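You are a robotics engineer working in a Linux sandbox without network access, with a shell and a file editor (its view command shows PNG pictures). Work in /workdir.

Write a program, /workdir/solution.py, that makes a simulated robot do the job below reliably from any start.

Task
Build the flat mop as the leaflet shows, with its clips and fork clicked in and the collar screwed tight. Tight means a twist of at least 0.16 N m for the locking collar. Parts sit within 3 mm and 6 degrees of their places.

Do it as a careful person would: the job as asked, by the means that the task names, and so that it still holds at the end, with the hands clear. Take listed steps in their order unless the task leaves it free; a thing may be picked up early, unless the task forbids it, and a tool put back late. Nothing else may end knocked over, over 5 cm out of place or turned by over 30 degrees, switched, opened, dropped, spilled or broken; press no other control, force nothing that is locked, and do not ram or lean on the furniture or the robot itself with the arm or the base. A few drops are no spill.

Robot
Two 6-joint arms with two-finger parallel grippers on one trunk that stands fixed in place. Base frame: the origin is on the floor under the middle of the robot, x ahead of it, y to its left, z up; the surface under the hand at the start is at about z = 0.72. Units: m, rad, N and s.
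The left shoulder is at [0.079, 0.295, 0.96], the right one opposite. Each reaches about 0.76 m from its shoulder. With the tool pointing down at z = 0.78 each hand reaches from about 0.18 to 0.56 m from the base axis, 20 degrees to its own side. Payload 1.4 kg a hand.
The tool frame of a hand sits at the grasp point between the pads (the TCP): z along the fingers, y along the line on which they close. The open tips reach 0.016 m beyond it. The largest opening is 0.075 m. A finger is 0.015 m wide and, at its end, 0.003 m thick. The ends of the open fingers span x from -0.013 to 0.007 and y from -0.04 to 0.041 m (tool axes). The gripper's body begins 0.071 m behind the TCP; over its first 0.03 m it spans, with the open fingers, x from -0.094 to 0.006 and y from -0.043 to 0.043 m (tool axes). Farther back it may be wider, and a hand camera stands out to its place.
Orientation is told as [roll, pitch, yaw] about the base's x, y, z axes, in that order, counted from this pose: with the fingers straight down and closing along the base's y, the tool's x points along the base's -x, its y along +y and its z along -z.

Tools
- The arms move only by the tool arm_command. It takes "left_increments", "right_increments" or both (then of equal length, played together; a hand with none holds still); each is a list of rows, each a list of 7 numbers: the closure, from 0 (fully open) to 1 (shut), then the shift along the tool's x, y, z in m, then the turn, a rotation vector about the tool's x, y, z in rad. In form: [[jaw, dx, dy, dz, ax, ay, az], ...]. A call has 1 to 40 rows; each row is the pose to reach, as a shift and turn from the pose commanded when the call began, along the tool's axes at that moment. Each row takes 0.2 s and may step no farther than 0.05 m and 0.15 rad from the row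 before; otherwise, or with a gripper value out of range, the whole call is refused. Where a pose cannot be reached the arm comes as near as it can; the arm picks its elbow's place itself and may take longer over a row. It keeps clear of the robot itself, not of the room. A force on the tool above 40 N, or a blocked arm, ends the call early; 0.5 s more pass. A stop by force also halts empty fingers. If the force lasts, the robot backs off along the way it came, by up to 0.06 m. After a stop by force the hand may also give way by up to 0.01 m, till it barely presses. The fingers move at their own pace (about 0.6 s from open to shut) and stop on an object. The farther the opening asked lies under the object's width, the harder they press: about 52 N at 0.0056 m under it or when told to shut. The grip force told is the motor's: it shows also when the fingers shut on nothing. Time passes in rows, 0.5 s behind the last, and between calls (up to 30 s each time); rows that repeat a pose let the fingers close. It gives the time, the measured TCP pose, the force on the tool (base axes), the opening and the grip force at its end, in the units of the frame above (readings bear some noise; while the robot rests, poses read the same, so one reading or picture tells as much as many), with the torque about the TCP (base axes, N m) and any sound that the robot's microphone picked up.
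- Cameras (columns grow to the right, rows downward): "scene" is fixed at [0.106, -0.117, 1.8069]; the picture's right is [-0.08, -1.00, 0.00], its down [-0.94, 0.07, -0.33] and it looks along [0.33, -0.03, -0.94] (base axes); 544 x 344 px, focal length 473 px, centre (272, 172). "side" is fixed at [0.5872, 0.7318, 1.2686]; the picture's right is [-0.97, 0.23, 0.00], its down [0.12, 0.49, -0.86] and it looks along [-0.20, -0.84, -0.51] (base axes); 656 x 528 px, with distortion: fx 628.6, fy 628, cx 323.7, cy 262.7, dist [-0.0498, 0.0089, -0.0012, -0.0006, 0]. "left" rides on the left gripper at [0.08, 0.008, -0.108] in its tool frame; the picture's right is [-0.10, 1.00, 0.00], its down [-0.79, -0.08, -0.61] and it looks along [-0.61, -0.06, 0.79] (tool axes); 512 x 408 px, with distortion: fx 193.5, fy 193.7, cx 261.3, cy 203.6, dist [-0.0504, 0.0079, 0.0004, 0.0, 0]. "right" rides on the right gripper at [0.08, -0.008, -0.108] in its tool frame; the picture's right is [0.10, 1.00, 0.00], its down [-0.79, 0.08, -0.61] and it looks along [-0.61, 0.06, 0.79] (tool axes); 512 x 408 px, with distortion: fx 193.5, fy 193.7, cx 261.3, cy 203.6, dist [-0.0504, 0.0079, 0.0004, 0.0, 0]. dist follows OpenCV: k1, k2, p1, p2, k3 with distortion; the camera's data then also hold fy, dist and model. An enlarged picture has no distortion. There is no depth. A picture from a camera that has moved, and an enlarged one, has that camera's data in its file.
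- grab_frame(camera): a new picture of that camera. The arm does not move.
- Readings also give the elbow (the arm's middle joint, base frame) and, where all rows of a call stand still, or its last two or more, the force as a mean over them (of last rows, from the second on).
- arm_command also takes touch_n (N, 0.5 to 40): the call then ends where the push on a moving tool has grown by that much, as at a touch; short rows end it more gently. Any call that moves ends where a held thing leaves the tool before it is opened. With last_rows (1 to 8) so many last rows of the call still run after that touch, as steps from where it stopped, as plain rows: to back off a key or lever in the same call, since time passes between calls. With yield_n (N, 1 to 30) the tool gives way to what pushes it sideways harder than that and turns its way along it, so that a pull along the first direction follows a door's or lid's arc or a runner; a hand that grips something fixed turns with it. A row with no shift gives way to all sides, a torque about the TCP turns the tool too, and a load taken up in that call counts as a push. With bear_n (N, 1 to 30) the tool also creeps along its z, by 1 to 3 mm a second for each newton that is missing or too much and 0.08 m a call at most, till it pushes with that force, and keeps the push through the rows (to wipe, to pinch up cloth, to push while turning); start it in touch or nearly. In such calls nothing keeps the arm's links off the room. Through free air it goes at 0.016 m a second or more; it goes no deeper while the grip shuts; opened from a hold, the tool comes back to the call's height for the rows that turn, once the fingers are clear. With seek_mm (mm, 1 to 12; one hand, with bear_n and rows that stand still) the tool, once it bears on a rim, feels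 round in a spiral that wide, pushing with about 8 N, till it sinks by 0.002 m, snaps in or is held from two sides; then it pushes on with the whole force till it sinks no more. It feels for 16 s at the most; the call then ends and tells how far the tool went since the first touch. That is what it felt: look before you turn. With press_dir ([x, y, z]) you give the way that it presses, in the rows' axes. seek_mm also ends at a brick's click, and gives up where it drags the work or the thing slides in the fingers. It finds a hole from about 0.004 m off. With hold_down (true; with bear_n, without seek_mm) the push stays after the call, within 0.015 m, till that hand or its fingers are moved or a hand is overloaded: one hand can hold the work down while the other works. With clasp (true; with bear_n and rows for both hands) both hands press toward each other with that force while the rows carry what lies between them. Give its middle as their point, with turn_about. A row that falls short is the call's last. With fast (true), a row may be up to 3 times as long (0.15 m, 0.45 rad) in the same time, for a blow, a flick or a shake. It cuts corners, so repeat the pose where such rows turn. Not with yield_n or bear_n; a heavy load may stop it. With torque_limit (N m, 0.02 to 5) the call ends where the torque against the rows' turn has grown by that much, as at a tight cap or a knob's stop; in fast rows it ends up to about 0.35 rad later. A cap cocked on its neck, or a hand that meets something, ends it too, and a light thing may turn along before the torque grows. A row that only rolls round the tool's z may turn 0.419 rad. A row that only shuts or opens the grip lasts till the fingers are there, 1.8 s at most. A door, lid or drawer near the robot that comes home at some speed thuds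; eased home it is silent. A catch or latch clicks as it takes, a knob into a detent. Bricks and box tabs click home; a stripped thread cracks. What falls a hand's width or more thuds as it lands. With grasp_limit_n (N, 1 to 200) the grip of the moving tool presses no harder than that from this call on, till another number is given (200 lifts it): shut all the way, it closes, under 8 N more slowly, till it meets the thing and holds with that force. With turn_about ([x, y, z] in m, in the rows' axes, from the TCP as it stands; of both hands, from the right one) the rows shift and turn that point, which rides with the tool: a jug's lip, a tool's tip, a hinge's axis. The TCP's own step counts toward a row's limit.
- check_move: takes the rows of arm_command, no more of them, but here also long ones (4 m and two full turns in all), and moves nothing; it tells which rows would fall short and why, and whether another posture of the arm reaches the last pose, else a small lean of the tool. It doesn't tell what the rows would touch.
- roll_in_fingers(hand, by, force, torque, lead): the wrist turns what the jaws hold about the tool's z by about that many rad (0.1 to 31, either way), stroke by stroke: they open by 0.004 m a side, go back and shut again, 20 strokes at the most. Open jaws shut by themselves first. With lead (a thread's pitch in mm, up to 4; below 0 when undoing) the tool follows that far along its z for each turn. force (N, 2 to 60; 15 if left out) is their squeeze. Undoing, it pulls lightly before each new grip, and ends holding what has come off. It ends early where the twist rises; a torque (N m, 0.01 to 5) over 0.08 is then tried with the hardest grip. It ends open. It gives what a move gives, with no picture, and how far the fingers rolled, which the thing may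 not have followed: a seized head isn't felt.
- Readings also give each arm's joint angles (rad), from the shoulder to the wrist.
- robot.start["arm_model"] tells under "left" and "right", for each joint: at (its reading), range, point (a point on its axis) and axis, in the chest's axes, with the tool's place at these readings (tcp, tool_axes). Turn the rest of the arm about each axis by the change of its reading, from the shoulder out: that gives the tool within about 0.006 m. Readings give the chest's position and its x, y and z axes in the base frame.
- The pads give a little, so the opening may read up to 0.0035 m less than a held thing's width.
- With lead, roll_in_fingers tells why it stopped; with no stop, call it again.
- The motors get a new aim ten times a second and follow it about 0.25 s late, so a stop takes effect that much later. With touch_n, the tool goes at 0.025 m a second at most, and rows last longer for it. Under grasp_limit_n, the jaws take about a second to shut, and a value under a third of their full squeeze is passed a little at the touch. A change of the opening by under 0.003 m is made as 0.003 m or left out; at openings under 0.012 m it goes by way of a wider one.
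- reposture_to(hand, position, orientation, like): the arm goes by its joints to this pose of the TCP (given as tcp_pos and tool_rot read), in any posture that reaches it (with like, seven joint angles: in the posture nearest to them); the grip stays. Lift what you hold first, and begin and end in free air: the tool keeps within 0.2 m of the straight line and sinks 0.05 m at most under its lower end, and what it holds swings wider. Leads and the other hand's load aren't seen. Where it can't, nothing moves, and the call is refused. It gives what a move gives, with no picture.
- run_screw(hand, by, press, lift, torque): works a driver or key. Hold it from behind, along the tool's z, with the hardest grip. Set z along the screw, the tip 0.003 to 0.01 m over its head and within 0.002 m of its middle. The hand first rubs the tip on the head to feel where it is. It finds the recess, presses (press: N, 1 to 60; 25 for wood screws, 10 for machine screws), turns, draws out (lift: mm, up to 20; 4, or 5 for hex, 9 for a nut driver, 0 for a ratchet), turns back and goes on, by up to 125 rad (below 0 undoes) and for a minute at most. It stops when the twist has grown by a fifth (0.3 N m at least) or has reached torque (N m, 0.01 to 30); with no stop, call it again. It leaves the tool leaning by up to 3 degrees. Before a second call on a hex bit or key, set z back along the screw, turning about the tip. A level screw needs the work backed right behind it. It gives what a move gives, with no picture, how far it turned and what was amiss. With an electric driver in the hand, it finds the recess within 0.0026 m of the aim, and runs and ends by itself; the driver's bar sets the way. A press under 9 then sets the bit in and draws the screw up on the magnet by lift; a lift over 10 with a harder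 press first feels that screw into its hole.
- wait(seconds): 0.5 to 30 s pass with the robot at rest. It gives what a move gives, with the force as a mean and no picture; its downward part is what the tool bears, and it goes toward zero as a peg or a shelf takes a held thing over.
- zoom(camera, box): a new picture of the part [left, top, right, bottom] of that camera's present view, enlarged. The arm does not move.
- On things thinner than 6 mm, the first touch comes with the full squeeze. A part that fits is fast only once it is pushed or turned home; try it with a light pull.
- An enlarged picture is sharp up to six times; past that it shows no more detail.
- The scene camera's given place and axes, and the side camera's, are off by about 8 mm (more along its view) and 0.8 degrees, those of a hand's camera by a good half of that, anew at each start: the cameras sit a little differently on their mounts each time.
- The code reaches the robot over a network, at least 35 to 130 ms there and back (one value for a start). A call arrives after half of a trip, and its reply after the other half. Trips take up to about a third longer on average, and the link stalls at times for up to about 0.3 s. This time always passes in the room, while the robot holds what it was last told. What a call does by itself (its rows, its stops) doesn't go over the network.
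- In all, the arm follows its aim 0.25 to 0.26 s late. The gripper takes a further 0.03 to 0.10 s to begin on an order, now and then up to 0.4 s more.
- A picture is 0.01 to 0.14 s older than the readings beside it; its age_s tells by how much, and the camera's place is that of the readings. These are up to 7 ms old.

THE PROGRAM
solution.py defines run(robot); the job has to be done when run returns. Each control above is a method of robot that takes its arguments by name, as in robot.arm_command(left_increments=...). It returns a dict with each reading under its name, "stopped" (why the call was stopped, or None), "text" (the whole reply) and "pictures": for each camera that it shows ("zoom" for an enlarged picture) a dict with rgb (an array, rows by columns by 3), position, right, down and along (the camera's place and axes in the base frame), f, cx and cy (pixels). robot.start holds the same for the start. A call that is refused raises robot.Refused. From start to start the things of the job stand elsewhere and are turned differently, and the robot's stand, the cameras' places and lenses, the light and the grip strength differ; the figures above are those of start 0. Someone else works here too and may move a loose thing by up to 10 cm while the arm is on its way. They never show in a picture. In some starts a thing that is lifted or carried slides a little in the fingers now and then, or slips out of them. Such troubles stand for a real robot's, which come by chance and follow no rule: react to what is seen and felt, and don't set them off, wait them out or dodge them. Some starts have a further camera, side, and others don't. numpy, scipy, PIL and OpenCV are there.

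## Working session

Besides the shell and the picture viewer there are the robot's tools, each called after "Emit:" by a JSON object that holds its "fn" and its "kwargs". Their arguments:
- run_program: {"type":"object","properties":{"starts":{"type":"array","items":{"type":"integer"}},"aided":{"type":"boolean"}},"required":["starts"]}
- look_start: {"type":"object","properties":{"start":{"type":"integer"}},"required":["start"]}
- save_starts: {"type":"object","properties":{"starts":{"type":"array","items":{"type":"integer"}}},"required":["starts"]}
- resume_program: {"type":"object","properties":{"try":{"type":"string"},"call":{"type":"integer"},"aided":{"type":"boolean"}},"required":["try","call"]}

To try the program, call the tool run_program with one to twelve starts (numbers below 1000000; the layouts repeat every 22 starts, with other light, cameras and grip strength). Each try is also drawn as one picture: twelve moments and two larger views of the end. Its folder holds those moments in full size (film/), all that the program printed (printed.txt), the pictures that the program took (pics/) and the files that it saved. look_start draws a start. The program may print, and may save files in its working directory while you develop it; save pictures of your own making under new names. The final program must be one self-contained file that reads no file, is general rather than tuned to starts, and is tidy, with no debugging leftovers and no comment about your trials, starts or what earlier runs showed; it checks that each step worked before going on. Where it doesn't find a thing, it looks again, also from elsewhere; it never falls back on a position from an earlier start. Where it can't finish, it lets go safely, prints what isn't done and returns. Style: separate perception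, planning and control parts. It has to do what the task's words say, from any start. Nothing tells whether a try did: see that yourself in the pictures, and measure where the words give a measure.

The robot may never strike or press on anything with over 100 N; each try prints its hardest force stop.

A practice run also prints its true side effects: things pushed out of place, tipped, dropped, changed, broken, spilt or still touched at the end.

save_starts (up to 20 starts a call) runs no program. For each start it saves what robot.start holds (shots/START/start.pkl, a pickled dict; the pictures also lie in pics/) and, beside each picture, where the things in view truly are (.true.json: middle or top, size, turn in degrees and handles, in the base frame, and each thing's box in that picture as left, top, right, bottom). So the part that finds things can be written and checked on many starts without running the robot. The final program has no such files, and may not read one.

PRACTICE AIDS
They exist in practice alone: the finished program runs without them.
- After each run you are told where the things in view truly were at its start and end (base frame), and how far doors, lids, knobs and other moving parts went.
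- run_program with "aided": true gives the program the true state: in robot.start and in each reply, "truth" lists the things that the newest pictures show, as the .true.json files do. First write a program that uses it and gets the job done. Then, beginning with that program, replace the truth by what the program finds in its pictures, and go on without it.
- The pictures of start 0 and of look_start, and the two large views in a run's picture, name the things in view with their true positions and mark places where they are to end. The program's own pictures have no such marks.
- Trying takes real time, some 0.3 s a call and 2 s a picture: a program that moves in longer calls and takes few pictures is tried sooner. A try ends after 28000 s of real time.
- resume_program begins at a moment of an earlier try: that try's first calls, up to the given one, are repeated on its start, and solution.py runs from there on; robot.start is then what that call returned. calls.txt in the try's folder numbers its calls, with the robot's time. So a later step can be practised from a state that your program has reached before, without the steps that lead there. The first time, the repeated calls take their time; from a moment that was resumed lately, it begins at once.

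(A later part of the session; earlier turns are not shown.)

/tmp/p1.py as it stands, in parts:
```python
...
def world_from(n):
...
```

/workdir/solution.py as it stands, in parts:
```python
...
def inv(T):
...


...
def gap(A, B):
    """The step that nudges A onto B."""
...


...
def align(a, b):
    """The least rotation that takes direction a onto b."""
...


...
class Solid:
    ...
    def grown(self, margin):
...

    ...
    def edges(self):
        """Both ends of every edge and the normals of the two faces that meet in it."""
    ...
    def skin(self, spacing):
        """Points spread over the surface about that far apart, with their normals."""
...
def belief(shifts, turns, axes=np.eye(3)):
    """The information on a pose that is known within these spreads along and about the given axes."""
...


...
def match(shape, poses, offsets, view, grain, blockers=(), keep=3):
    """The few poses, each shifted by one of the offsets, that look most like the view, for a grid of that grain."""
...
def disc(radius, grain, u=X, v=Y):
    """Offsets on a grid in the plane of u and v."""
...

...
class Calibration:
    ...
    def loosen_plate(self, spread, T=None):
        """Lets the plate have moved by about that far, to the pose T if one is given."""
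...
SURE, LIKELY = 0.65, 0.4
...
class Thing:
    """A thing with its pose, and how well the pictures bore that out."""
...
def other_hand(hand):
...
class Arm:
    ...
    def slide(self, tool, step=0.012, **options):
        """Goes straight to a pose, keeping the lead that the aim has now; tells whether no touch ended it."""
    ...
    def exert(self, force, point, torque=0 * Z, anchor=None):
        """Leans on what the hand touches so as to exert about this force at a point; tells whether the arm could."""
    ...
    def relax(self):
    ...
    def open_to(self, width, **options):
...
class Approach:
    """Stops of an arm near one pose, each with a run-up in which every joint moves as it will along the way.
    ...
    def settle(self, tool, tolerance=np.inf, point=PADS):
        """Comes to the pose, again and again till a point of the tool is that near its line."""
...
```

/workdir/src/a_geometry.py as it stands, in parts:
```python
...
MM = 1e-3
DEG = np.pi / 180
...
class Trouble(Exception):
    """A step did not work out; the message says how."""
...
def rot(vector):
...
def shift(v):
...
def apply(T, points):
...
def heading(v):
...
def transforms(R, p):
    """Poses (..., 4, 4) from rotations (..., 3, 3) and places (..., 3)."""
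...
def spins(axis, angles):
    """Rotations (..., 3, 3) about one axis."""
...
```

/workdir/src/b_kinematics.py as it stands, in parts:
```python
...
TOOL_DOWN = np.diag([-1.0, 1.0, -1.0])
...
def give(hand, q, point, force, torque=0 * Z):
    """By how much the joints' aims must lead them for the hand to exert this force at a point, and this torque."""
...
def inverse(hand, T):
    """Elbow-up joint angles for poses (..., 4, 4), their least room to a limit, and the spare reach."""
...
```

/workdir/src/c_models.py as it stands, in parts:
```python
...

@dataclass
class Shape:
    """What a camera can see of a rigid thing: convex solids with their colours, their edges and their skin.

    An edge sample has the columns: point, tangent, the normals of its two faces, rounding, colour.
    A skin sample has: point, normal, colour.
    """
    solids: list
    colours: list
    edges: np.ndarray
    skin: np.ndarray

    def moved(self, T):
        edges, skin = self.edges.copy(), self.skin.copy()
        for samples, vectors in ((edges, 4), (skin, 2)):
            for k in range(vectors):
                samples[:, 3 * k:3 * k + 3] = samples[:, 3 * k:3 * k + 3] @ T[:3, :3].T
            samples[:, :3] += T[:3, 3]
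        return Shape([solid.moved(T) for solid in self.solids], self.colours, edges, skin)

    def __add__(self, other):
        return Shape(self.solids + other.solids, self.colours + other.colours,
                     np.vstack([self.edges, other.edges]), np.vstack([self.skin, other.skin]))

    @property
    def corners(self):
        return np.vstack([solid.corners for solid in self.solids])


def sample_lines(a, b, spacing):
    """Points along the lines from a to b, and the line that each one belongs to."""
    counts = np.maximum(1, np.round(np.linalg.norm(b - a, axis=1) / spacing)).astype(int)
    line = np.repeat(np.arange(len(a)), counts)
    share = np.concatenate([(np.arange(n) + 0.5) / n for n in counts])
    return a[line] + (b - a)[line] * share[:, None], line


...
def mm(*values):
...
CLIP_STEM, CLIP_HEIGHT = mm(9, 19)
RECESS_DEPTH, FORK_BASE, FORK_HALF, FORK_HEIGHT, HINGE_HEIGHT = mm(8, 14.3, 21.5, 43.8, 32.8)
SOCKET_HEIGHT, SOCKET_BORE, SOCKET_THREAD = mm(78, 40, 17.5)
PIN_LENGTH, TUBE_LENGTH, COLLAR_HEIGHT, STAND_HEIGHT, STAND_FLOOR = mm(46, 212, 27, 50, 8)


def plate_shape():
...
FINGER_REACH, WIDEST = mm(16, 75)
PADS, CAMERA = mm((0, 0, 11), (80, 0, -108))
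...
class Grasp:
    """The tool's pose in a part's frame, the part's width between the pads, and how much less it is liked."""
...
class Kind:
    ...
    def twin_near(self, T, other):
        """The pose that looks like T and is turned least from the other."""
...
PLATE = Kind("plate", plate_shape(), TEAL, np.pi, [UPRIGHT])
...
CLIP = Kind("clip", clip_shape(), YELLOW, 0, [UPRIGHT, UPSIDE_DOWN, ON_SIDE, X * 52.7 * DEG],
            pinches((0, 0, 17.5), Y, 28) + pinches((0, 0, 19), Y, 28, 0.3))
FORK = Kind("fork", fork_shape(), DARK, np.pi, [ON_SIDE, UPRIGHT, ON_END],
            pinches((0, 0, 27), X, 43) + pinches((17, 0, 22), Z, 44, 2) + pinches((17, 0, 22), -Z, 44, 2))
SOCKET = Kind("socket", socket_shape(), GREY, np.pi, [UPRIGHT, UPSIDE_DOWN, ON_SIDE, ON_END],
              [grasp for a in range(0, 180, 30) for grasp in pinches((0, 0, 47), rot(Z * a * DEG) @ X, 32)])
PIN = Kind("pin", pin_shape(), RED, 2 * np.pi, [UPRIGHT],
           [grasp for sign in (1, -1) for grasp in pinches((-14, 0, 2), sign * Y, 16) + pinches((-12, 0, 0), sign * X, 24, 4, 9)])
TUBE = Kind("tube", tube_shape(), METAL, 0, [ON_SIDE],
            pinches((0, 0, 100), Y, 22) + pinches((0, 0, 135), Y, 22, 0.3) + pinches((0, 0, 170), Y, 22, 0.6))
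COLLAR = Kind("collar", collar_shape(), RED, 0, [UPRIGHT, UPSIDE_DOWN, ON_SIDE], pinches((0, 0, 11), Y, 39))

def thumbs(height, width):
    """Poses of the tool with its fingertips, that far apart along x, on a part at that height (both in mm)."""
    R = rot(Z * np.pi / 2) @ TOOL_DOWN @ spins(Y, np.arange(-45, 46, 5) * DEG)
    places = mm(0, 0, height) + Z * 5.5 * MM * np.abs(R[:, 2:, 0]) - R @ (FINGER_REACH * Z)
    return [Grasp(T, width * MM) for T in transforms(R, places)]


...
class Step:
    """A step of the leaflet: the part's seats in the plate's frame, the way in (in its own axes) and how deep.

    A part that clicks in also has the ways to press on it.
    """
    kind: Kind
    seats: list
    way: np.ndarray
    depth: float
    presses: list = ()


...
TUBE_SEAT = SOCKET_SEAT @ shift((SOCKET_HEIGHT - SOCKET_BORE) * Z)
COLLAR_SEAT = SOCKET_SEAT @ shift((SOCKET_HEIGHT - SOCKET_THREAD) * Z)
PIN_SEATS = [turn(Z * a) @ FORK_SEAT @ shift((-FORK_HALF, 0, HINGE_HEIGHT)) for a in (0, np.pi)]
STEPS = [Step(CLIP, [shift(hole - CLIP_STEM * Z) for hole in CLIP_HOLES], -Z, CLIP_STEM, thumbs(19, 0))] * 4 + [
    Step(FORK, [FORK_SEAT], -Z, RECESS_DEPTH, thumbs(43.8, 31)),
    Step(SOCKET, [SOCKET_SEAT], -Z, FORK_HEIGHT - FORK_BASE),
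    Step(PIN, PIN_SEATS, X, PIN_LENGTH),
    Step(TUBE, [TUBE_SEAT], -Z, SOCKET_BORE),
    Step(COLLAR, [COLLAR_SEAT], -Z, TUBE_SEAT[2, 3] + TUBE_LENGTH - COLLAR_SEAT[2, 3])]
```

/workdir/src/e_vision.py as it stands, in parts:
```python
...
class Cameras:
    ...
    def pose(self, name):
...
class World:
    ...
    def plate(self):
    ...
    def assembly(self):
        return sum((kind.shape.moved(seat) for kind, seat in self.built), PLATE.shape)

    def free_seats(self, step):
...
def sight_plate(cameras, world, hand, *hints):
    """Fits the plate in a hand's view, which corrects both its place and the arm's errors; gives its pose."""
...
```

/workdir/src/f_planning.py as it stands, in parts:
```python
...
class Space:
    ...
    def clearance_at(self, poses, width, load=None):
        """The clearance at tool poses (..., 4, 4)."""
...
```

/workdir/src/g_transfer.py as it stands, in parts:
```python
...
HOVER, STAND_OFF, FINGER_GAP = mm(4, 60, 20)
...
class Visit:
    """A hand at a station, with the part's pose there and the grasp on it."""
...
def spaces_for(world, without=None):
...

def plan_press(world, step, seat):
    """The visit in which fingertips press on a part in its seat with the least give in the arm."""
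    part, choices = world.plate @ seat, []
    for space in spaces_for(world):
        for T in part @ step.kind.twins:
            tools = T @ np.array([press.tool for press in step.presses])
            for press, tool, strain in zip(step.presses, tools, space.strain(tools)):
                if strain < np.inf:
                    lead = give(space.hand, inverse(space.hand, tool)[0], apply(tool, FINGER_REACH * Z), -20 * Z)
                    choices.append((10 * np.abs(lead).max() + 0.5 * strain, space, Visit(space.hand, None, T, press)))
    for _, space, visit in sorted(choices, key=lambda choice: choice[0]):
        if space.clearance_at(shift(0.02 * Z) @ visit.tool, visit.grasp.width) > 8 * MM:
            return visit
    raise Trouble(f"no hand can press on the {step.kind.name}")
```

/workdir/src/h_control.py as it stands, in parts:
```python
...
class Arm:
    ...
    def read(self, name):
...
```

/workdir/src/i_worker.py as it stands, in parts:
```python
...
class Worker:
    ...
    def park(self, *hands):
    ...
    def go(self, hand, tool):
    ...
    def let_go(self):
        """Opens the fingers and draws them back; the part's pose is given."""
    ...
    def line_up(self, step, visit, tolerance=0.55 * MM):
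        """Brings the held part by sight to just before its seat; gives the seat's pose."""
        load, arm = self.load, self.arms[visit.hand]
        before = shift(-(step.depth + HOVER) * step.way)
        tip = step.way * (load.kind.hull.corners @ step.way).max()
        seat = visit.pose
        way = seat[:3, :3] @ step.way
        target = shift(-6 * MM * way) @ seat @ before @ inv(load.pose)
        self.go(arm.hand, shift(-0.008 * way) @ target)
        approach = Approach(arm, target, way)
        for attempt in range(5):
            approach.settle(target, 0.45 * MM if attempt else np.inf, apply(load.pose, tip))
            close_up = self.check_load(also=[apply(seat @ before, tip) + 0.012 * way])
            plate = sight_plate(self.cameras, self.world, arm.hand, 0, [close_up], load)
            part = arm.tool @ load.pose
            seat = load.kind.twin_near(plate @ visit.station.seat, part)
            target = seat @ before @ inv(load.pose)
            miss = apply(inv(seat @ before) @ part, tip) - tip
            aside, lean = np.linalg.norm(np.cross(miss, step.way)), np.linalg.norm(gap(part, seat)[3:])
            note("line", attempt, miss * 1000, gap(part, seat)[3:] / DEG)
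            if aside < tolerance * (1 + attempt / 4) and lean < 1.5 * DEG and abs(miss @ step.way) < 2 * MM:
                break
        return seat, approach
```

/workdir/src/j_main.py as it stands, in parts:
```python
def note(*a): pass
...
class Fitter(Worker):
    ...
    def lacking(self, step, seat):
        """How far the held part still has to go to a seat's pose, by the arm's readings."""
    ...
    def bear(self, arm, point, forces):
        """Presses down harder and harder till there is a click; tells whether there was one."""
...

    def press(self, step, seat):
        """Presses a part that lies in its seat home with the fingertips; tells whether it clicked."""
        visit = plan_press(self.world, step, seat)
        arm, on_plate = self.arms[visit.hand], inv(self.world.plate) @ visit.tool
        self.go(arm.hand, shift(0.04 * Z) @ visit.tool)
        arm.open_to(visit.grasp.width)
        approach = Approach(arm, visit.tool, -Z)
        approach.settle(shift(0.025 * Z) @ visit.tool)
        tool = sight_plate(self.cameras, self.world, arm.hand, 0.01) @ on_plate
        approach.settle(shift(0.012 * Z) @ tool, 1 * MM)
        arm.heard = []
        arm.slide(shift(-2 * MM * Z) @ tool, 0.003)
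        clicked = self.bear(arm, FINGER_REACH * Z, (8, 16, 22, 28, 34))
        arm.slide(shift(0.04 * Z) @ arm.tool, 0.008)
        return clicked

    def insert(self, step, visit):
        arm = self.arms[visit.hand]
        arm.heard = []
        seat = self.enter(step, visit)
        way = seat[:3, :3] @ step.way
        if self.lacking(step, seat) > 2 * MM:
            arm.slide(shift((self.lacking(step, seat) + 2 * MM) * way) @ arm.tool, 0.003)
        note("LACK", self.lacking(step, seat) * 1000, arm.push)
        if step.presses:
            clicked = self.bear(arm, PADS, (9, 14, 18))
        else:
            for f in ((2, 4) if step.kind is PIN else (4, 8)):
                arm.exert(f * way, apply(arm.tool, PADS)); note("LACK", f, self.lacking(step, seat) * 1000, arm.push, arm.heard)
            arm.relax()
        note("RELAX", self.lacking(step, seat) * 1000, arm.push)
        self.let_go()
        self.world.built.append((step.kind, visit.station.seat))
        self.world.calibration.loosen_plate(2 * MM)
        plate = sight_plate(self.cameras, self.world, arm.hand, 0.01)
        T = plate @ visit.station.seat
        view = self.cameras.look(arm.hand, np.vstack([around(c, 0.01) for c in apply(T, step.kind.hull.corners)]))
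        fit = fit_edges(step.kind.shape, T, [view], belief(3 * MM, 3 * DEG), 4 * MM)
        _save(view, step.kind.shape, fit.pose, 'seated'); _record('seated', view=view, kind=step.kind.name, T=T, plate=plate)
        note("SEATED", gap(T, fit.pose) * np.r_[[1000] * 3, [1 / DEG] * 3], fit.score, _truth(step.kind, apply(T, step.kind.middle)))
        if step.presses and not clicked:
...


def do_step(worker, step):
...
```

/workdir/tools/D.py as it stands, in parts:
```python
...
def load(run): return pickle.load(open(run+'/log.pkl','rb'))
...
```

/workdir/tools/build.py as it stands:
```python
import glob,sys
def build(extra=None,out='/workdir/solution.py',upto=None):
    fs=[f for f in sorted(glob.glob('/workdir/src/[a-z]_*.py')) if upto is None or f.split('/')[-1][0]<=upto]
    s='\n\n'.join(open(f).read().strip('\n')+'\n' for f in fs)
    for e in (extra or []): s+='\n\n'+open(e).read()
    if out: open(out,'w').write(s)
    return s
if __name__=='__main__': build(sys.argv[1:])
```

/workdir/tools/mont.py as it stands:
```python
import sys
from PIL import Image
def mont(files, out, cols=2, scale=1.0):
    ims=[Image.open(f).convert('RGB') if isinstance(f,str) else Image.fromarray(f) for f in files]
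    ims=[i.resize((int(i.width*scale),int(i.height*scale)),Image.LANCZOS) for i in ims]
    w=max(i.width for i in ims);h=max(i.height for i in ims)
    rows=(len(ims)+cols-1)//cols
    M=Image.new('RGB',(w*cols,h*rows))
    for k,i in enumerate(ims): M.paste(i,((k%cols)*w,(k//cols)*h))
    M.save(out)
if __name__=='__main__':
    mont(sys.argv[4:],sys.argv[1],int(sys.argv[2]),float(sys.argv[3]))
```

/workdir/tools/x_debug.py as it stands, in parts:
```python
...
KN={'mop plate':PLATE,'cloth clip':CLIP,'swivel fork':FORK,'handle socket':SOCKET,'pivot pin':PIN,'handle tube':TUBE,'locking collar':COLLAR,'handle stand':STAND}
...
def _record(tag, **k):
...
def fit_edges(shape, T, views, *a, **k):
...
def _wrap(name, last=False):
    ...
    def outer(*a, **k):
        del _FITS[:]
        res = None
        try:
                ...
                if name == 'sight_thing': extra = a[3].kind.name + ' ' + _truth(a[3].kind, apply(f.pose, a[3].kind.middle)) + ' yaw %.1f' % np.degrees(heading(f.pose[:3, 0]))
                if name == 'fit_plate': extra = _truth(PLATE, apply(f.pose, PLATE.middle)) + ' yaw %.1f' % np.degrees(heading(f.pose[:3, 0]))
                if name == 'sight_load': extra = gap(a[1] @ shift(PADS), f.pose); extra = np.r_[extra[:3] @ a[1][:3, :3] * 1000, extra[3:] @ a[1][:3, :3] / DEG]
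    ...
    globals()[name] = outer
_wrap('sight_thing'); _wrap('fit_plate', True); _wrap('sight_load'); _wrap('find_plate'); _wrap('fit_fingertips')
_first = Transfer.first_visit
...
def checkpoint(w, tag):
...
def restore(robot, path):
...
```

```bash
cd /workdir && grep -v settle runs/017_start0/log.txt | cut -c1-190 | tail -100
```

```text
[382 7s] CHECKPOINT holding
[385 7s]   load 0.91 0.79 n98 [-0.39  0.25  0.28 -0.02  0.55  0.37]
[386 7s]   plate 0.79 0.92 n359 err [ 3.5 -0.2  0.2] true [0.459, -0.093, 0.729] yaw -88.0 tilt 0 yaw 91.5
[386 7s] line 0 [2.61 4.52 5.4 ] [ 0.04 -0.74  0.02]
[390 8s]   load 0.89 0.77 n97 [-0.02  0.04 -0.13  0.27  0.14  0.23]
[391 8s]   plate 0.80 0.92 n344 err [ 3.5 -0.5  0.1] true [0.459, -0.093, 0.729] yaw -88.0 tilt 0 yaw 91.5
[391 8s] line 1 [0.82 0.36 0.11] [ 0.18 -0.09  0.24]
[395 8s]   load 0.88 0.74 n97 [ 0.02 -0.09  0.01  0.28  0.    0.28]
[396 8s]   plate 0.80 0.93 n340 err [ 3.4 -0.5  0.3] true [0.459, -0.093, 0.729] yaw -88.0 tilt 0 yaw 91.4
[396 8s] line 2 [ 0.15 -0.16  0.2 ] [-0.05 -0.13  0.03]
[397 8s] IN socket [0. 0.] entered 12.174 [-0.6 -0.2 -0.5]
[398 8s] LACK -1.478 [ 0.2  0.3 -0.5]
[399 8s] LACK 4 -2.295 [-0.6 -0.1 -5.7] []
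[400 8s] LACK 8 -2.939 [ 1.   1.6 -8.3] []
[401 8s] RELAX -1.333 [-0.1 -0.1 -1.1]
[402 8s]   cmd right 1 {} F [0.2 0.4 0.8] T [ 0.01 -0.03  0.01] w 47.9 | 
[404 8s]   plate 0.80 0.90 n219 err [2.1 1.1 0.3] true [0.459, -0.093, 0.729] yaw -88.0 tilt 0 yaw 91.5
[405 8s] SEATED [-0.17  0.22 -0.11  0.19 -0.09  0.39] 0.824 err [1.9 1.1 0.6] true [0.459, -0.093, 0.783] yaw 91.0 tilt 0
[405 8s] CHECKPOINT 6
[405 8s] plan l14,l15 cost 0.708 at [0.46 0.2  0.74]
[407 8s]   cmd left 1 {} F [0.1 0.2 0.2] T [0.   0.04 0.01] w 35.7 | 
[410 9s]   thing 0.95 0.92 n111 pin err [2.8 0.2 1. ] true [0.448, 0.175, 0.728] yaw 70.0 tilt 0 yaw -110.3
[413 9s] pick miss [ 0.39 -0.78 -0.46]
[414 9s]   cmd left 1 {} F [1.1 0.1 1.5] T [-0.02  0.03  0.  ] w 15.0 | 
[416 9s]   load 0.91 0.67 n83 [-0.14  0.05 -1.44  0.19  0.04 -0.41]
[416 9s] plan l15 cost 0.700 at [ 0.46 -0.05  0.77]
[416 9s] CHECKPOINT holding
[419 9s]   load 0.89 0.67 n82 [-0.4  -0.02  0.81 -0.04 -0.4   0.09]
[420 9s]   plate 0.68 0.93 n230 err [ 2.4 -0.7 -0.3] true [0.459, -0.093, 0.729] yaw -88.0 tilt 0 yaw 91.3
[420 9s] line 0 [-6.72 -1.21  2.81] [ 1.2  -0.26  0.13]
[427 9s]   load 0.85 0.65 n82 [-0.09 -0.02  0.08  0.11  0.02  0.12]
[428 9s]   plate 0.70 0.86 n202 err [ 2.2 -0.2 -0.7] true [0.459, -0.093, 0.729] yaw -88.0 tilt 0 yaw 91.4
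[428 9s] line 1 [0.77 0.23 1.21] [ 0.19 -0.03  0.17]
[432 10s]   load 0.82 0.65 n81 [-0.19  0.01  0.5   0.07 -0.23  0.06]
[433 10s]   plate 0.71 0.89 n215 err [2.4 0.1 0. ] true [0.459, -0.093, 0.729] yaw -88.0 tilt 0 yaw 91.3
[433 10s] line 2 [ 0.67 -0.38 -0.96] [0.01 0.06 0.05]
[435 10s]   load 0.89 0.67 n81 [-0.33 -0.05  0.61  0.02 -0.27 -0.03]
[436 10s]   plate 0.67 0.89 n209 err [ 2.3 -0.1 -0.5] true [0.459, -0.093, 0.729] yaw -88.0 tilt 0 yaw 91.4
[436 10s] line 3 [ 0.   -0.04  0.16] [-0.06  0.08  0.1 ]
[437 10s] IN pin [0. 0.] entered 11.240 [ 1.6 -2.5 -0.3]
[438 10s] LACK 7.251 [-8.8  2.6 -0.2]
[439 10s] LACK 2 6.473 [-2.2 -0.7  0.3] []
[440 10s] LACK 4 -5.306 [-3.   0.8  0.4] []
[441 10s] RELAX -4.374 [ 1.8 -2.9  1.3]
[442 10s]   cmd left 1 {} F [-1.9  2.5  0.4] T [ 0.01 -0.06  0.01] w 32.0 | 
[444 10s]   plate 0.63 0.85 n157 err [4.  0.5 0.9] true [0.458, -0.106, 0.729] yaw -88.0 tilt 0 yaw 91.7
[445 10s] SEATED [-0.66  2.06  0.86  0.08 -0.46  0.22] 0.201 err [ 4.8 -9.8  2.6] true [0.457, -0.085, 0.761] yaw 93.0 tilt 4
[445 10s] CHECKPOINT 7
[445 10s] plan r-22,r-22 cost 0.467 at [ 0.51 -0.33  0.84]
[447 10s]   cmd right 1 {} F [-0.3  0.7 -1.3] T [ 0.   -0.04  0.01] w 41.9 | 
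[450 10s]   thing 0.85 0.92 n88 tube err [ 2.5 -1.8  0.6] true [0.508, -0.328, 0.834] yaw -101.0 tilt 0 yaw -12.0
[452 11s] pick miss [ 0.56 -1.02  0.24]
[453 11s]   cmd right 1 {} F [-0.1 -0.2  1.1] T [-0.03  0.    0.02] w 20.6 | 
[455 11s]   load 0.84 0.93 n105 [-0.03 -0.2  -0.69  0.29 -0.47  0.21]
[455 11s] plan r-22 cost 0.326 at [ 0.46 -0.11  0.89]
[455 11s] CHECKPOINT holding
[459 11s]   load 0.86 0.89 n106 [ 0.01  0.05 -0.02 -0.13  0.01 -0.03]
[460 11s]   plate 0.71 0.92 n175 err [ 2.4 -0.3  0.5] true [0.458, -0.106, 0.729] yaw -88.0 tilt 0 yaw 91.5
[460 11s] line 0 [ 4.02 -2.25  3.96] [0.81 0.74 0.  ]
[465 11s]   load 0.90 0.93 n107 [ 0.36 -0.14  0.16  0.02  0.28  0.06]
[466 11s]   plate 0.75 0.87 n178 err [2.6 0.1 0.2] true [0.458, -0.106, 0.729] yaw -88.0 tilt 0 yaw 91.5
[466 11s] line 1 [ 0.1  -1.69  1.97] [-0.34 -0.3  -0.  ]
[471 11s]   load 0.90 0.91 n107 [ 0.47  0.01  0.19 -0.07  0.3  -0.  ]
[472 12s]   plate 0.73 0.86 n185 err [2.7 0.2 0.6] true [0.458, -0.106, 0.729] yaw -88.0 tilt 0 yaw 91.5
[472 12s] line 2 [ 0.61 -1.04 -0.57] [-0.18  0.16  0.  ]
[477 12s]   load 0.90 0.90 n106 [ 0.26  0.05  0.08 -0.06  0.14 -0.01]
[478 12s]   plate 0.71 0.85 n184 err [3.1 0.4 0.4] true [0.458, -0.106, 0.729] yaw -88.0 tilt 0 yaw 91.6
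[478 12s] line 3 [ 0.92 -0.61 -1.2 ] [-0.07  0.13  0.  ]
[480 12s]   load 0.84 0.90 n108 [-0.12 -0.11  0.29  0.17  0.38  0.05]
[481 12s]   plate 0.71 0.87 n180 err [ 3.1 -0.2  0.3] true [0.458, -0.106, 0.729] yaw -88.0 tilt 0 yaw 91.5
[481 12s] line 4 [ 0.78 -0.3  -1.58] [-0.66 -0.15  0.  ]
[482 12s] IN tube [0. 0.] entered 11.458 [ 0.2  0.1 -0. ]
[483 12s] LACK -0.107 [-0.5 -0.3 -1.1]
[484 12s] LACK 4 -1.292 [-0.3  0.3 -4.4] []
[485 12s] LACK 8 -2.387 [-1.5  0.2 -9.6] []
[486 12s] RELAX -0.572 [-1.7  0.5 -1.9]
[487 12s]   cmd right 1 {} F [-0.2 -0.7 -0.4] T [ 0.02  0.01 -0.01] w 37.6 | 
[489 12s]   plate 0.51 0.93 n192 err [3.  0.3 1.3] true [0.458, -0.106, 0.729] yaw -88.0 tilt 0 yaw 91.5
[489 12s] Traceback (most recent call last):
  File "solution.py", line 2074, in run
    try: f(robot)
         ~^^^^^^^
  File "solution.py", line 2086, in run
    checkpoint(w, k); do_step(w, step)
                      ~~~~~~~^^^^^^^^^
  File "solution.py", line 1964, in do_step
    return worker.insert(step, visit)
           ~~~~~~~~~~~~~^^^^^^^^^^^^^
  File "solution.py", line 1946, in insert
    plate = sight_plate(self.cameras, self.world, arm.hand, 0.01)
  File "solution.py", line 1183, in sight_plate
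    arm, fit = cameras.arms[hand], fit_plate(cameras, world, hand, *hints)
                                   ~~~~~~~~~^^^^^^^^^^^^^^^^^^^^^^^^^^^^^^
  File "solution.py", line 2021, in outer
    res = inner(*a, **k); return res
  File "solution.py", line 1177, in fit_plate
    raise Trouble("the plate is not where it was")
<run_path>.Trouble: the plate is not where it was

[489 12s] END
```

```bash
cd /workdir && grep -v settle runs/017_start0/log.txt | cut -c1-170 | head -82 | grep -v "plate 0\|CHECK"; python tools/mont.py view/a.png 3 0.8 runs/017_start0/fit_416_load.jpg runs/017_start0/fit_436_plate.jpg runs/017_start0/fit_444_plate.jpg runs/017_start0/fit_445_seated.jpg runs/017_start0/fit_405_seated.jpg runs/017_start0/fit_489_plate.jpg
```

```text
[301 1s]   cmd left 1 {} F [-0.1  0.4 -0.2] T [ 0.03 -0.01  0.01] w 0.0 | 
[306 1s] PRESS 8 [480.65   3.4  751.91] [-1.2  0.4 -8.2] []
[307 1s]   cmd left 8 {} F [-0.2 -0.1 15.2] T [-0.01  0.03  0.05] w 0.0 | heard: snap
[307 1s] PRESS 16 [477.95   5.01 748.67] [  0.2   0.1 -15.2] ['snap']
[309 1s] PRESSED True
[309 2s] plan r41,r41 cost 3.662 at [ 0.63 -0.05  0.75]
[311 2s]   cmd right 1 {} F [0.1 0.5 2.1] T [0.   0.   0.02] w 48.4 | 
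[314 2s]   thing 0.93 0.93 n87 clip err [ 7.9 -1.6  1.4] true [0.634, -0.046, 0.73] yaw 58.0 tilt 0 yaw 6.3
[318 2s] pick miss [ 0.07 -0.44  2.17]
[319 2s]   cmd right 1 {} F [5.1 3.1 0.4] T [-0.07  0.03 -0.01] w 26.3 | 
[321 2s]   load 0.69 0.80 n78 [ 0.12  0.15 -2.07 -0.04 -0.23  0.04]
[321 3s] plan r41 cost 2.136 at [ 0.48 -0.18  0.76]
[324 3s]   load 0.67 0.79 n78 [ 0.11 -0.01 -0.2   0.    0.02 -0.  ]
[325 3s] line 0 [-4.86  3.84  6.52] [-0.38  0.49 -0.  ]
[329 3s]   load 0.60 0.79 n77 [-0.36  0.03  0.48  0.1  -0.3  -0.09]
[330 4s] line 1 [ 0.43 -0.05 -0.03] [ 0.31 -0.14  0.  ]
[331 4s] IN clip [0. 0.] entered 7.971 [ 0.7  0.1 -3.2]
[331 4s] LACK 1.029 [ 0.7  0.1 -3.2]
[332 4s] PRESS 9 [ 489.71 -188.65  746.92] [-0.9  0.2 -9.6] []
[333 4s]   cmd right 6 {} F [ 0.9  0.5 14.2] T [0.15 0.09 0.07] w 26.3 | heard: snap
[333 4s] PRESS 14 [ 487.92 -187.94  745.02] [ -0.9  -0.5 -14.2] ['snap']
[334 4s] RELAX 0.079 [-0.5 -0.3 -1.1]
[335 4s]   cmd right 1 {} F [0.4 0.3 0.2] T [-0.01 -0.01  0.  ] w 44.3 | 
[338 4s] SEATED [ 0.28 -0.3  -0.01  0.38  0.14  0.01] 0.565 err [1.9 0.7 0.4] true [0.486, -0.187, 0.739] yaw 27.0 tilt 0
[338 4s] plan l-35,l52 cost 3.166 at [0.55 0.16 0.74]
[340 4s]   cmd left 1 {} F [0.7 1.1 0.9] T [ 0.   -0.03  0.  ] w 63.3 | 
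[344 4s]   thing 0.93 0.71 n157 fork err [3.1 1.8 1. ] true [0.547, 0.167, 0.736] yaw -36.0 tilt 90 yaw -36.1
[346 4s] pick miss [-2.58  2.11 -2.78]
[347 4s]   cmd left 1 {} F [-1.4 -0.4  1.3] T [-0.01  0.03  0.02] w 42.7 | 
[349 5s]   load 0.84 0.45 n102 [-0.08  0.06  0.13 -0.1   1.04  0.27]
[349 5s] plan l53 cost 2.870 at [ 0.46 -0.09  0.76]
[353 5s]   load 0.98 0.91 n94 [-0.65 -0.1   0.47  0.04  1.28  0.17]
[354 5s] line 0 [ 0.81 -0.32  8.7 ] [-0.01 -1.7   0.73]
[357 5s]   load 0.98 0.86 n94 [ 0.02  0.01  0.05 -0.04  0.23  0.02]
[358 5s] line 1 [-0.66 -0.37  0.46] [ 0.36 -0.32 -0.11]
[362 6s]   load 0.99 0.85 n94 [-0.07  0.    0.05  0.01  0.01 -0.01]
[363 6s] line 2 [-0.46  0.12  0.8 ] [ 0.21 -0.03  0.13]
[364 6s] IN fork [0. 0.] entered 6.921 [ 1.3 -1.7 -2.2]
[365 6s]   nudged 7.721 [-0.7  1.1 -4.4]
[365 6s] LACK 0.279 [-0.7  1.1 -4.4]
[366 6s] PRESS 9 [461.85 -94.13 754.61] [-1.3  1.3 -8.2] []
[367 6s]   cmd left 7 {} F [ 1.9 -2.3 13.5] T [0.39 0.29 0.2 ] w 42.7 | heard: snap
[367 6s] PRESS 14 [460.02 -93.49 751.98] [ -1.9   2.3 -13.5] ['snap']
[368 6s] RELAX 0.087 [-1.5  0.5  0.2]
[369 6s]   cmd left 1 {} F [ 0.6 -0.4  0.2] T [ 0.03 -0.02  0.03] w 58.7 | 
[372 6s] SEATED [ 0.91 -0.11 -0.83  0.1  -0.42  0.93] 0.519 err [ 2.  -0.3  1.6] true [0.459, -0.093, 0.751] yaw 92.0 tilt 0
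[372 6s] plan r36,r37 cost 2.498 at [ 0.64 -0.11  0.77]
[374 6s]   cmd right 1 {} F [0.  0.6 0. ] T [0.   0.   0.01] w 52.3 | 
[377 6s]   thing 0.89 0.68 n168 socket err [ 5.7 -1.3  0.9] true [0.645, -0.103, 0.759] yaw 95.0 tilt 0 yaw 96.1
[379 7s] pick miss [ 0.52  0.04 -0.06]
[380 7s]   cmd right 1 {} F [-3.1 -0.4  0.6] T [-0.01 -0.04 -0.05] w 30.9 | 
[382 7s]   load 0.90 0.45 n98 [ 0.51  0.12  0.21  0.34 -1.59  0.34]
[382 7s] plan r36 cost 1.392 at [ 0.46 -0.09  0.8 ]
[385 7s]   load 0.91 0.79 n98 [-0.39  0.25  0.28 -0.02  0.55  0.37]
[386 7s] line 0 [2.61 4.52 5.4 ] [ 0.04 -0.74  0.02]
[390 8s]   load 0.89 0.77 n97 [-0.02  0.04 -0.13  0.27  0.14  0.23]
[391 8s] line 1 [0.82 0.36 0.11] [ 0.18 -0.09  0.24]
[395 8s]   load 0.88 0.74 n97 [ 0.02 -0.09  0.01  0.28  0.    0.28]
[396 8s] line 2 [ 0.15 -0.16  0.2 ] [-0.05 -0.13  0.03]
[397 8s] IN socket [0. 0.] entered 12.174 [-0.6 -0.2 -0.5]
[398 8s] LACK -1.478 [ 0.2  0.3 -0.5]
[399 8s] LACK 4 -2.295 [-0.6 -0.1 -5.7] []
[400 8s] LACK 8 -2.939 [ 1.   1.6 -8.3] []
[401 8s] RELAX -1.333 [-0.1 -0.1 -1.1]
[402 8s]   cmd right 1 {} F [0.2 0.4 0.8] T [ 0.01 -0.03  0.01] w 47.9 | 
```

View /workdir/view/a.png

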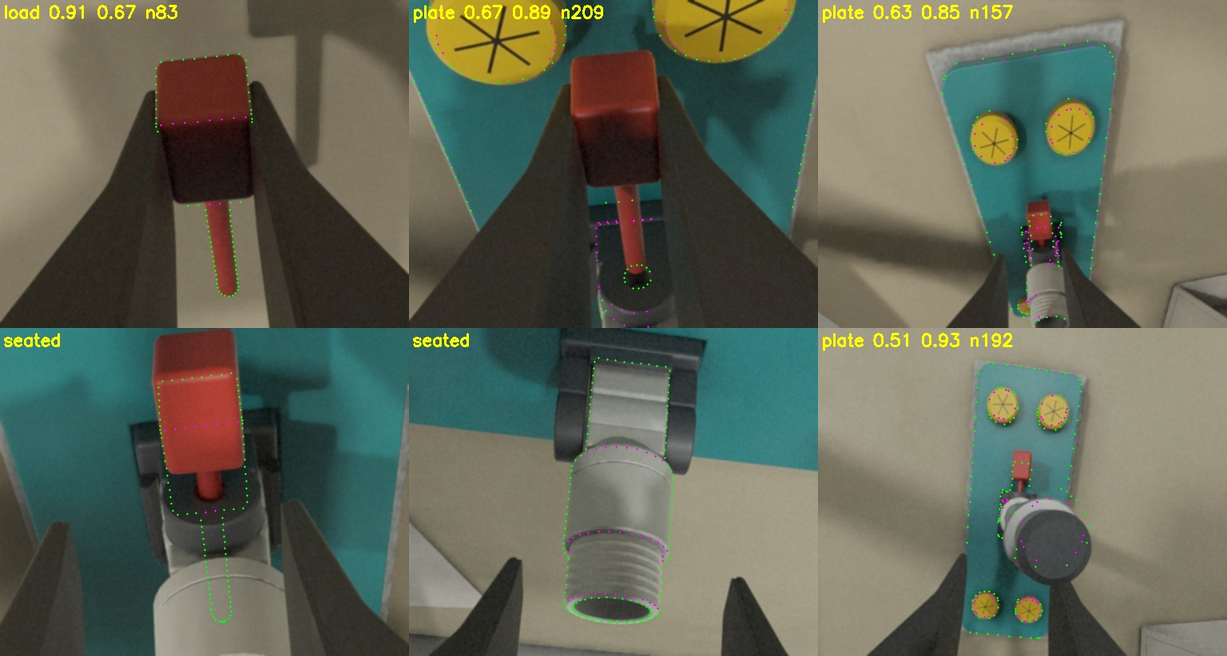

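```bash
cd /workdir && cat /tmp/p1.py | head -30 && python - <<'EOF'
def sub(path, old, new, count=1):
    s = open(path).read(); assert old in s, (path, old); open(path, 'w').write(s.replace(old, new, count))
sub('src/c_models.py', 'mm(8, 14.3, 21.5, 43.8, 32.8)', 'mm(9, 14.3, 21.5, 43.8, 32.8)')
s = open('src/c_models.py').read()
a = s.index('def thumbs'); b = s.index('@dataclass\nclass Step')
s = s[:a] + '''def thumbs(point, way, yaws, width=0):
    """Poses of the tool whose fingertips, that far apart, push a point of a part along a way (mm and degrees)."""
    R = (spins(Z, np.array(yaws) * DEG)[:, None] @ TOOL_DOWN @ spins(Y, np.arange(-50, 51, 5) * DEG)).reshape(-1, 3, 3)
    tips = mm(*itertools.product((-5.5, 5.5), (-3, 3), (0,)), *itertools.product((-12, 5.5), (-4, 4), (-8,)))
    places = mm(*point) - np.outer((way @ R @ tips.T).max(axis=1), way) - R @ (FINGER_REACH * Z)
    return [Grasp(T, width * MM) for T in transforms(R, places)]


''' + s[b:]
s = s.replace('thumbs(19, 0)', 'thumbs((0, 0, 19), -Z, [0])').replace('thumbs(43.8, 31)', 'thumbs((0, 0, 43.8), -Z, [90], 31)')
s = s.replace('Step(PIN, PIN_SEATS, X, PIN_LENGTH)', 'Step(PIN, PIN_SEATS, X, PIN_LENGTH, thumbs((-23.8, 0, -3), X, range(0, 360, 15)))')
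s = s.replace('A part that clicks in also has the ways to press on it.', 'A part that may need a last push also has the ways to give it one.')
open('src/c_models.py', 'w').write(s)
s = open('src/g_transfer.py').read()
s = s[:s.index('def plan_press')] + '''def plan_press(world, step, seat):
    """The visit in which fingertips push a part into its seat with the least give in the arm."""
    part, choices = world.plate @ seat, []
    way = part[:3, :3] @ step.way
    for space in spaces_for(world):
        for T in part @ step.kind.twins:
            tools = T @ np.array([press.tool for press in step.presses])
            for press, tool, strain in zip(step.presses, tools, space.strain(tools) + space.strain(shift(-0.03 * way) @ tools)):
                if strain < np.inf:
                    lead = give(space.hand, inverse(space.hand, tool)[0], apply(tool, FINGER_REACH * Z), -20 * Z)
                    choices.append((10 * np.abs(lead).max() + 0.3 * strain, space, Visit(space.hand, None, T, press)))
    for _, space, visit in sorted(choices, key=lambda choice: choice[0]):
        poses = np.array([shift(-back * way) @ visit.tool for back in mm(7, 30)])
        if space.clearance_at(poses, visit.grasp.width).min() > 4 * MM:
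            return visit
    raise Trouble(f"no hand can push on the {step.kind.name}")


def plan_orbit(world, collar):
    """The hand and its poses, in the collar's frame, for the longest clockwise stroke round the tube."""
    yaws, best = np.arange(360, 0, -6) * DEG, (0, None, None)
    for space in spaces_for(world):
        for tilt in np.r_[-80:-40:5, 45:81:5] * DEG:
            R = spins(Z, yaws) @ rot(-Y * tilt) @ TOOL_DOWN
            local = transforms(R, COLLAR_GRIP * Z - R @ PADS)
            strain = space.strain(collar @ local)
            free = strain < 0.8
            if free.sum() > best[0]:
                poses = collar @ local[free]
                clear = np.minimum(space.clearance_at(poses, COLLAR_WIDTH + FINGER_GAP),
                                   space.clearance_at(poses @ shift(-0.04 * Z), COLLAR_WIDTH + FINGER_GAP))
                free[free] = clear > 6 * MM
                smooth = np.abs(np.diff(inverse(space.hand, collar @ local)[0], axis=0, append=0)).max(axis=1) < 0.3
                smooth[-1] = True
                for start in np.flatnonzero(free):
                    count = np.argmin(np.r_[np.roll(free & np.roll(smooth, 1), -start)[:25], False])
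                    if count > best[0]:
                        best = count, space.hand, np.roll(local, -start, axis=0)[:count]
    if best[0] < 4:
        raise Trouble("no hand can turn the collar")
    return best[1:]
'''
open('src/g_transfer.py', 'w').write(s)
sub('src/c_models.py', 'STAND_HEIGHT, STAND_FLOOR = mm(46, 212, 27, 50, 8)\n', 'STAND_HEIGHT, STAND_FLOOR = mm(46, 212, 27, 50, 8)\nCOLLAR_GRIP, COLLAR_WIDTH = mm(11, 39)\n')
EOF
python tools/build.py
cat > /tmp/p2.py <<'EOF'
import sys,time
src=open('/tmp/p1.py').read(); exec(src[:src.index('for n in')] if 'for n in' in src else src)
for n in range(20):
    w=world_from(n); w.loose=[]
    for st in STEPS[:8]: w.built.append((st.kind,w.free_seats(st)[0]))
    t=time.time()
    try:
        collar=w.plate@COLLAR_SEAT@shift(0.008*Z)
        h,L=plan_orbit(w,collar); T=collar@L
        print(n,h,(len(L)-1)*6,'tilt %.0f'%(np.degrees(np.arccos(-T[0,2,2]))*np.sign(-T[0,2,0])),'yaw',np.degrees([heading(T[0,:3,2]),heading(T[-1,:3,2])]).round(),w.plate[:2,3].round(2),'%.1fs'%(time.time()-t),end=' | ')
    except Trouble as e: print(n,e,end=' | ')
    w.built=w.built[:7]; out=[]
    for seat in PIN_SEATS:
        w.built[-1]=(PIN,seat)
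        try: v=plan_press(w,STEPS[6],seat); out.append(v.hand[0]+'%.0f'%(np.degrees(np.arccos(-v.tool[2,2]))))
        except Trouble: out.append('-')
    print(out)
EOF
tools/py /tmp/p2.py
```

```text
from D import *
import sys
def world_from(n):
    th=[]
    for f in glob.glob(f'/workdir/shots/{n}/pics/*.true.json'):
        for t in json.load(open(f))['things']:
            if t['name'] in KN and not any(np.allclose(t['centre'],u['centre']) and t['name']==u['name'] for u in th): th.append(t)
    c=Calibration(); w=World(c)
    for t in th:
        k=KN[t['name']]; T=tpose(t)
        if k is PIN: T=turn(Z*np.pi,t['centre'])@T
        if k is PLATE: c.loosen_plate(0,T)
        elif k is STAND: w.stand=Thing(k,T)
        else: w.loose.append(Thing(k,T))
    w.bare=(GRID[...,0]>0.2)&(GRID[...,0]<0.63)&(GRID[...,1]>-0.55)&(GRID[...,1]<0.25); w.wall=-0.7
    return w
if __name__=='__main__':
  for n in map(int,sys.argv[1:]):
    w=world_from(n); o=[]; t0=time.time()
    if not w.stand: print(n,'no stand'); continue
    for st in STEPS:
        ths=[t for t in w.loose if t.kind is st.kind]
        if not ths: w.built.append((st.kind,w.free_seats(st)[0])); o.append('?'); continue
        th=ths[0]; lift = STAND_HEIGHT + 0.01 if th.kind is TUBE else 0.03
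        S=[Station(th.pose,lift*Z)]+seat_stations(w,st)+relay_stations(w,st.kind,th)
        tr=Transfer(st.kind,S,spaces_for(w,th),st.kind.grasps)
        try:
            tr.first_visit(); seat=tr.chain[-1].station.seat
            o.append(st.kind.name[:2]+':'+','.join(v.hand[0]+'%d'%(np.degrees(np.arccos(-v.tool[2,2].clip(-1,1)))*np.sign(-v.tool[2,0])) for v in tr.chain))
        except Trouble: o.append(st.kind.name.upper()); seat=w.free_seats(st)[0]Traceback (most recent call last):
  File "/tmp/p2.py", line 2, in <module>
    src=open('/tmp/p1.py').read(); exec(src[:src.index('for n in')] if 'for n in' in src else src)
                                   ~~~~^^^^^^^^^^^^^^^^^^^^^^^^^^^^^^^^^^^^^^^^^^^^^^^^^^^^^^^^^^^
  File "<string>", line 18
    
    ^
IndentationError: expected an indented block after 'if' statement on line 17
```

```bash
cd /workdir && cp /tmp/p1.py tools/p1.py && sed -i '2s/.*/from p1 import */' /tmp/p2.py && sed -i 's/w=world_from(n); w.loose=\[\]/w=world_from(n); w.loose=[]/' /tmp/p2.py && cp /tmp/p2.py tools/p2.py && tools/py tools/p2.py
```

```text
0 right 120 tilt 65 yaw [ 85. -35.] [ 0.46 -0.09] 1.4s | ['r35', 'r35']
1 left 120 tilt 65 yaw [  16. -104.] [0.4  0.02] 1.5s | ['l0', 'l35']
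2 left 72 tilt 65 yaw [ -46. -118.] [ 0.34 -0.08] 1.7s | ['r30', 'r5']
3 right 126 tilt 65 yaw [ 95. -31.] [ 0.4  -0.06] 1.5s | ['r5', 'r30']
4 right 66 tilt 65 yaw [120.  54.] [ 0.33 -0.04] 1.4s | ['r0', 'l0']
5 right 120 tilt 65 yaw [ 84. -36.] [ 0.41 -0.11] 1.4s | ['r5', 'r0']
6 left 96 tilt 65 yaw [ -20. -116.] [ 0.38 -0.12] 1.5s | ['r30', 'r5']
7 right 126 tilt 65 yaw [ 96. -30.] [ 0.41 -0.04] 1.7s | ['r0', 'r35']
8 right 120 tilt 65 yaw [ 84. -36.] [ 0.46 -0.11] 1.3s | ['r35', 'r35']
9 right 66 tilt -50 yaw [ -68. -134.] [ 0.35 -0.42] 0.9s | ['r25', 'r30']
10 right 120 tilt 65 yaw [ 78. -42.] [ 0.43 -0.16] 1.0s | ['r0', 'r5']
11 right 120 tilt 65 yaw [ 81. -39.] [ 0.49 -0.13] 1.3s | ['r5', 'r40']
12 left 90 tilt 65 yaw [ -27. -117.] [0.37 0.06] 1.7s | ['l5', 'l30']
13 right 144 tilt 65 yaw [ 93. -51.] [ 0.4  -0.19] 1.0s | ['r5', 'r5']
14 left 78 tilt 65 yaw [ -37. -115.] [ 0.36 -0.06] 1.7s | ['r5', 'r5']
15 left 72 tilt 65 yaw [ -50. -122.] [ 0.34 -0.2 ] 1.5s | ['r25', 'r0']
16 right 120 tilt 65 yaw [ 84. -36.] [ 0.46 -0.11] 1.4s | ['r35', 'r35']
17 left 72 tilt 65 yaw [ -42. -114.] [ 0.36 -0.06] 1.5s | ['r5', 'r0']
18 left 108 tilt 75 yaw [   2. -106.] [ 0.38 -0.1 ] 1.2s | ['r5', 'r30']
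19 left 90 tilt 65 yaw [ -22. -112.] [ 0.38 -0.07] 1.4s | ['r35', 'r0']
```

```bash
cd /workdir && python - <<'EOF'
def sub(path, old, new, count=1):
    s = open(path).read(); assert old in s, (path, old); open(path, 'w').write(s.replace(old, new, count))
sub('src/e_vision.py', '''        return sum((kind.shape.moved(seat) for kind, seat in self.built), PLATE.shape)
''', '''        """The shape of the plate with the parts on it; those that may lie loosely only block the view."""
        return sum(((kind.shape if kind in (CLIP, FORK, SOCKET) else kind.shape.faceless(3 * MM)).moved(seat)
                    for kind, seat in self.built), PLATE.shape)
''')
sub('src/c_models.py', '''    @property
    def corners(self):''', '''    def faceless(self, margin=0.0):
        return Shape([solid.grown(margin) for solid in self.solids], self.colours, self.edges[:0], self.skin[:0])

    @property
    def corners(self):''')
s = open('src/e_vision.py').read()
s += '''

def sight_tube(view, foot, blockers):
    """The pose of the tube, which leans by its play over the pose of its foot."""
    top, fits = apply(foot, TUBE_LENGTH * Z), []
    for T in match(TUBE.shape, [foot], disc(0.02, 1.5 * MM), view, 1.5 * MM, blockers):
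        T = pose(align(Z, apply(T, TUBE_LENGTH * Z) - foot[:3, 3]) @ foot[:3, :3], foot[:3, 3])
        fits.append(fit_edges(TUBE.shape, T, [view], belief(1.5 * MM, 4 * DEG), 2 * MM, blockers, foot))
    fit = max(fits, key=lambda fit: fit.score, default=None)
    if fit is None or fit.score < LIKELY:
        raise Trouble("the tube is not seen in the socket")
    return fit.pose
'''
open('src/e_vision.py', 'w').write(s)
sub('src/i_worker.py', '''            seat = load.kind.twin_near(plate @ visit.station.seat, part)
''', '''            seat = plate @ visit.station.seat
            if load.kind is COLLAR:
                seat = sight_tube(close_up, plate @ TUBE_SEAT, Thing(COLLAR, part).solids) @ inv(TUBE_SEAT) @ COLLAR_SEAT
            seat = load.kind.twin_near(seat, part)
''')
sub('tools/x_debug.py', "_wrap('sight_thing');", "_wrap('sight_thing'); _wrap('sight_tube');")
sub('tools/x_debug.py', "                if name == 'fit_plate':", "                if name == 'sight_tube': extra = gap(a[1], f.pose)[3:] / DEG; _record('tube', view=a[0], foot=a[1], blockers=a[2])\n                if name == 'fit_plate':")
s = open('src/j_main.py').read()
a = s.index('    def press(self'); b = s.index('    def insert(self')
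s = s[:a] + '''    def press(self, step, seat, short=0.0):
        """Pushes a part that lies that far short of its seat home with the fingertips; tells whether it clicked."""
        visit = plan_press(self.world, step, seat)
        arm, on_plate = self.arms[visit.hand], inv(self.world.plate) @ visit.tool
        way = visit.pose[:3, :3] @ step.way
        self.park(other_hand(arm.hand))
        arm.open_to(visit.grasp.width)
        self.go(arm.hand, shift(0.025 * Z - (short + 0.015) * way) @ visit.tool)
        approach = Approach(arm, visit.tool, way)
        approach.settle(shift(0.012 * Z - (short + 0.013) * way) @ visit.tool)
        tool = sight_plate(self.cameras, self.world, arm.hand, 0.01) @ on_plate
        approach.settle(shift(-(short + 0.012) * way) @ tool, 1 * MM)
        arm.heard = []
        arm.slide(shift(4 * MM * way) @ tool, 0.003)
        note("pushed", gap(tool, arm.tool)[:3] * 1000, arm.push)
        clicked = step.kind is not PIN and self.bear(arm, FINGER_REACH * Z, (8, 16, 22, 28, 34))
        arm.slide(shift(-0.025 * way) @ arm.tool, 0.008)
        return clicked

''' + s[b:]
open('src/j_main.py', 'w').write(s)
EOF
cat > tools/x_exp.py <<'EOF'
def tr(w, *kinds):
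    out = []
    for t in w.link.readings.get('truth', []):
        if KN.get(t['name']) in kinds: out.append('%s %s y%s t%s' % (KN[t['name']].name, t['centre'], t['yaw'], t['tilt']))
    return ' ; '.join(out)
def collar_on(w, step, visit):
    arm = w.arms[visit.hand]
    seat, approach = w.line_up(step, visit, 1 * MM); way = approach.way
    for d in (0.015, 0.03, 0.045, 0.06, 0.1, 0.14, step.depth - 0.02):
        arm.slide(shift((w.lacking(step, seat) - step.depth + d) * way) @ arm.tool, 0.005)
        note('COLLAR entered', (step.depth - w.lacking(step, seat)) * 1000, 'of', d * 1000, arm.push, tr(w, COLLAR, TUBE))
        if step.depth - w.lacking(step, seat) < d - 0.007: return
    for f in (3, 6):
        arm.exert(-f * Z, apply(arm.tool, PADS)); note('COLLAR', f, w.lacking(step, seat) * 1000, arm.push, tr(w, COLLAR, TUBE))
    arm.relax(); w.let_go(); w.world.built.append((COLLAR, COLLAR_SEAT)); note(tr(w, COLLAR, TUBE, PLATE))
@guarded
def run(robot):
    w = restore(robot, '/workdir/runs/017_start0/ck_445.pkl')
    w.press(STEPS[6], w.world.built[-1][1], 0.011); note(tr(w, PIN, PLATE))
    w.world.calibration.loosen_plate(4 * MM)
    checkpoint(w, 7); do_step(w, STEPS[7]); checkpoint(w, 8)
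    w.insert = lambda step, visit: collar_on(w, step, visit)
    do_step(w, STEPS[8])
    checkpoint(w, 'end')
EOF
python tools/build.py tools/x_debug.py tools/x_exp.py; python -c "import ast;ast.parse(open('solution.py').read())"
```

```text
(no output)
```

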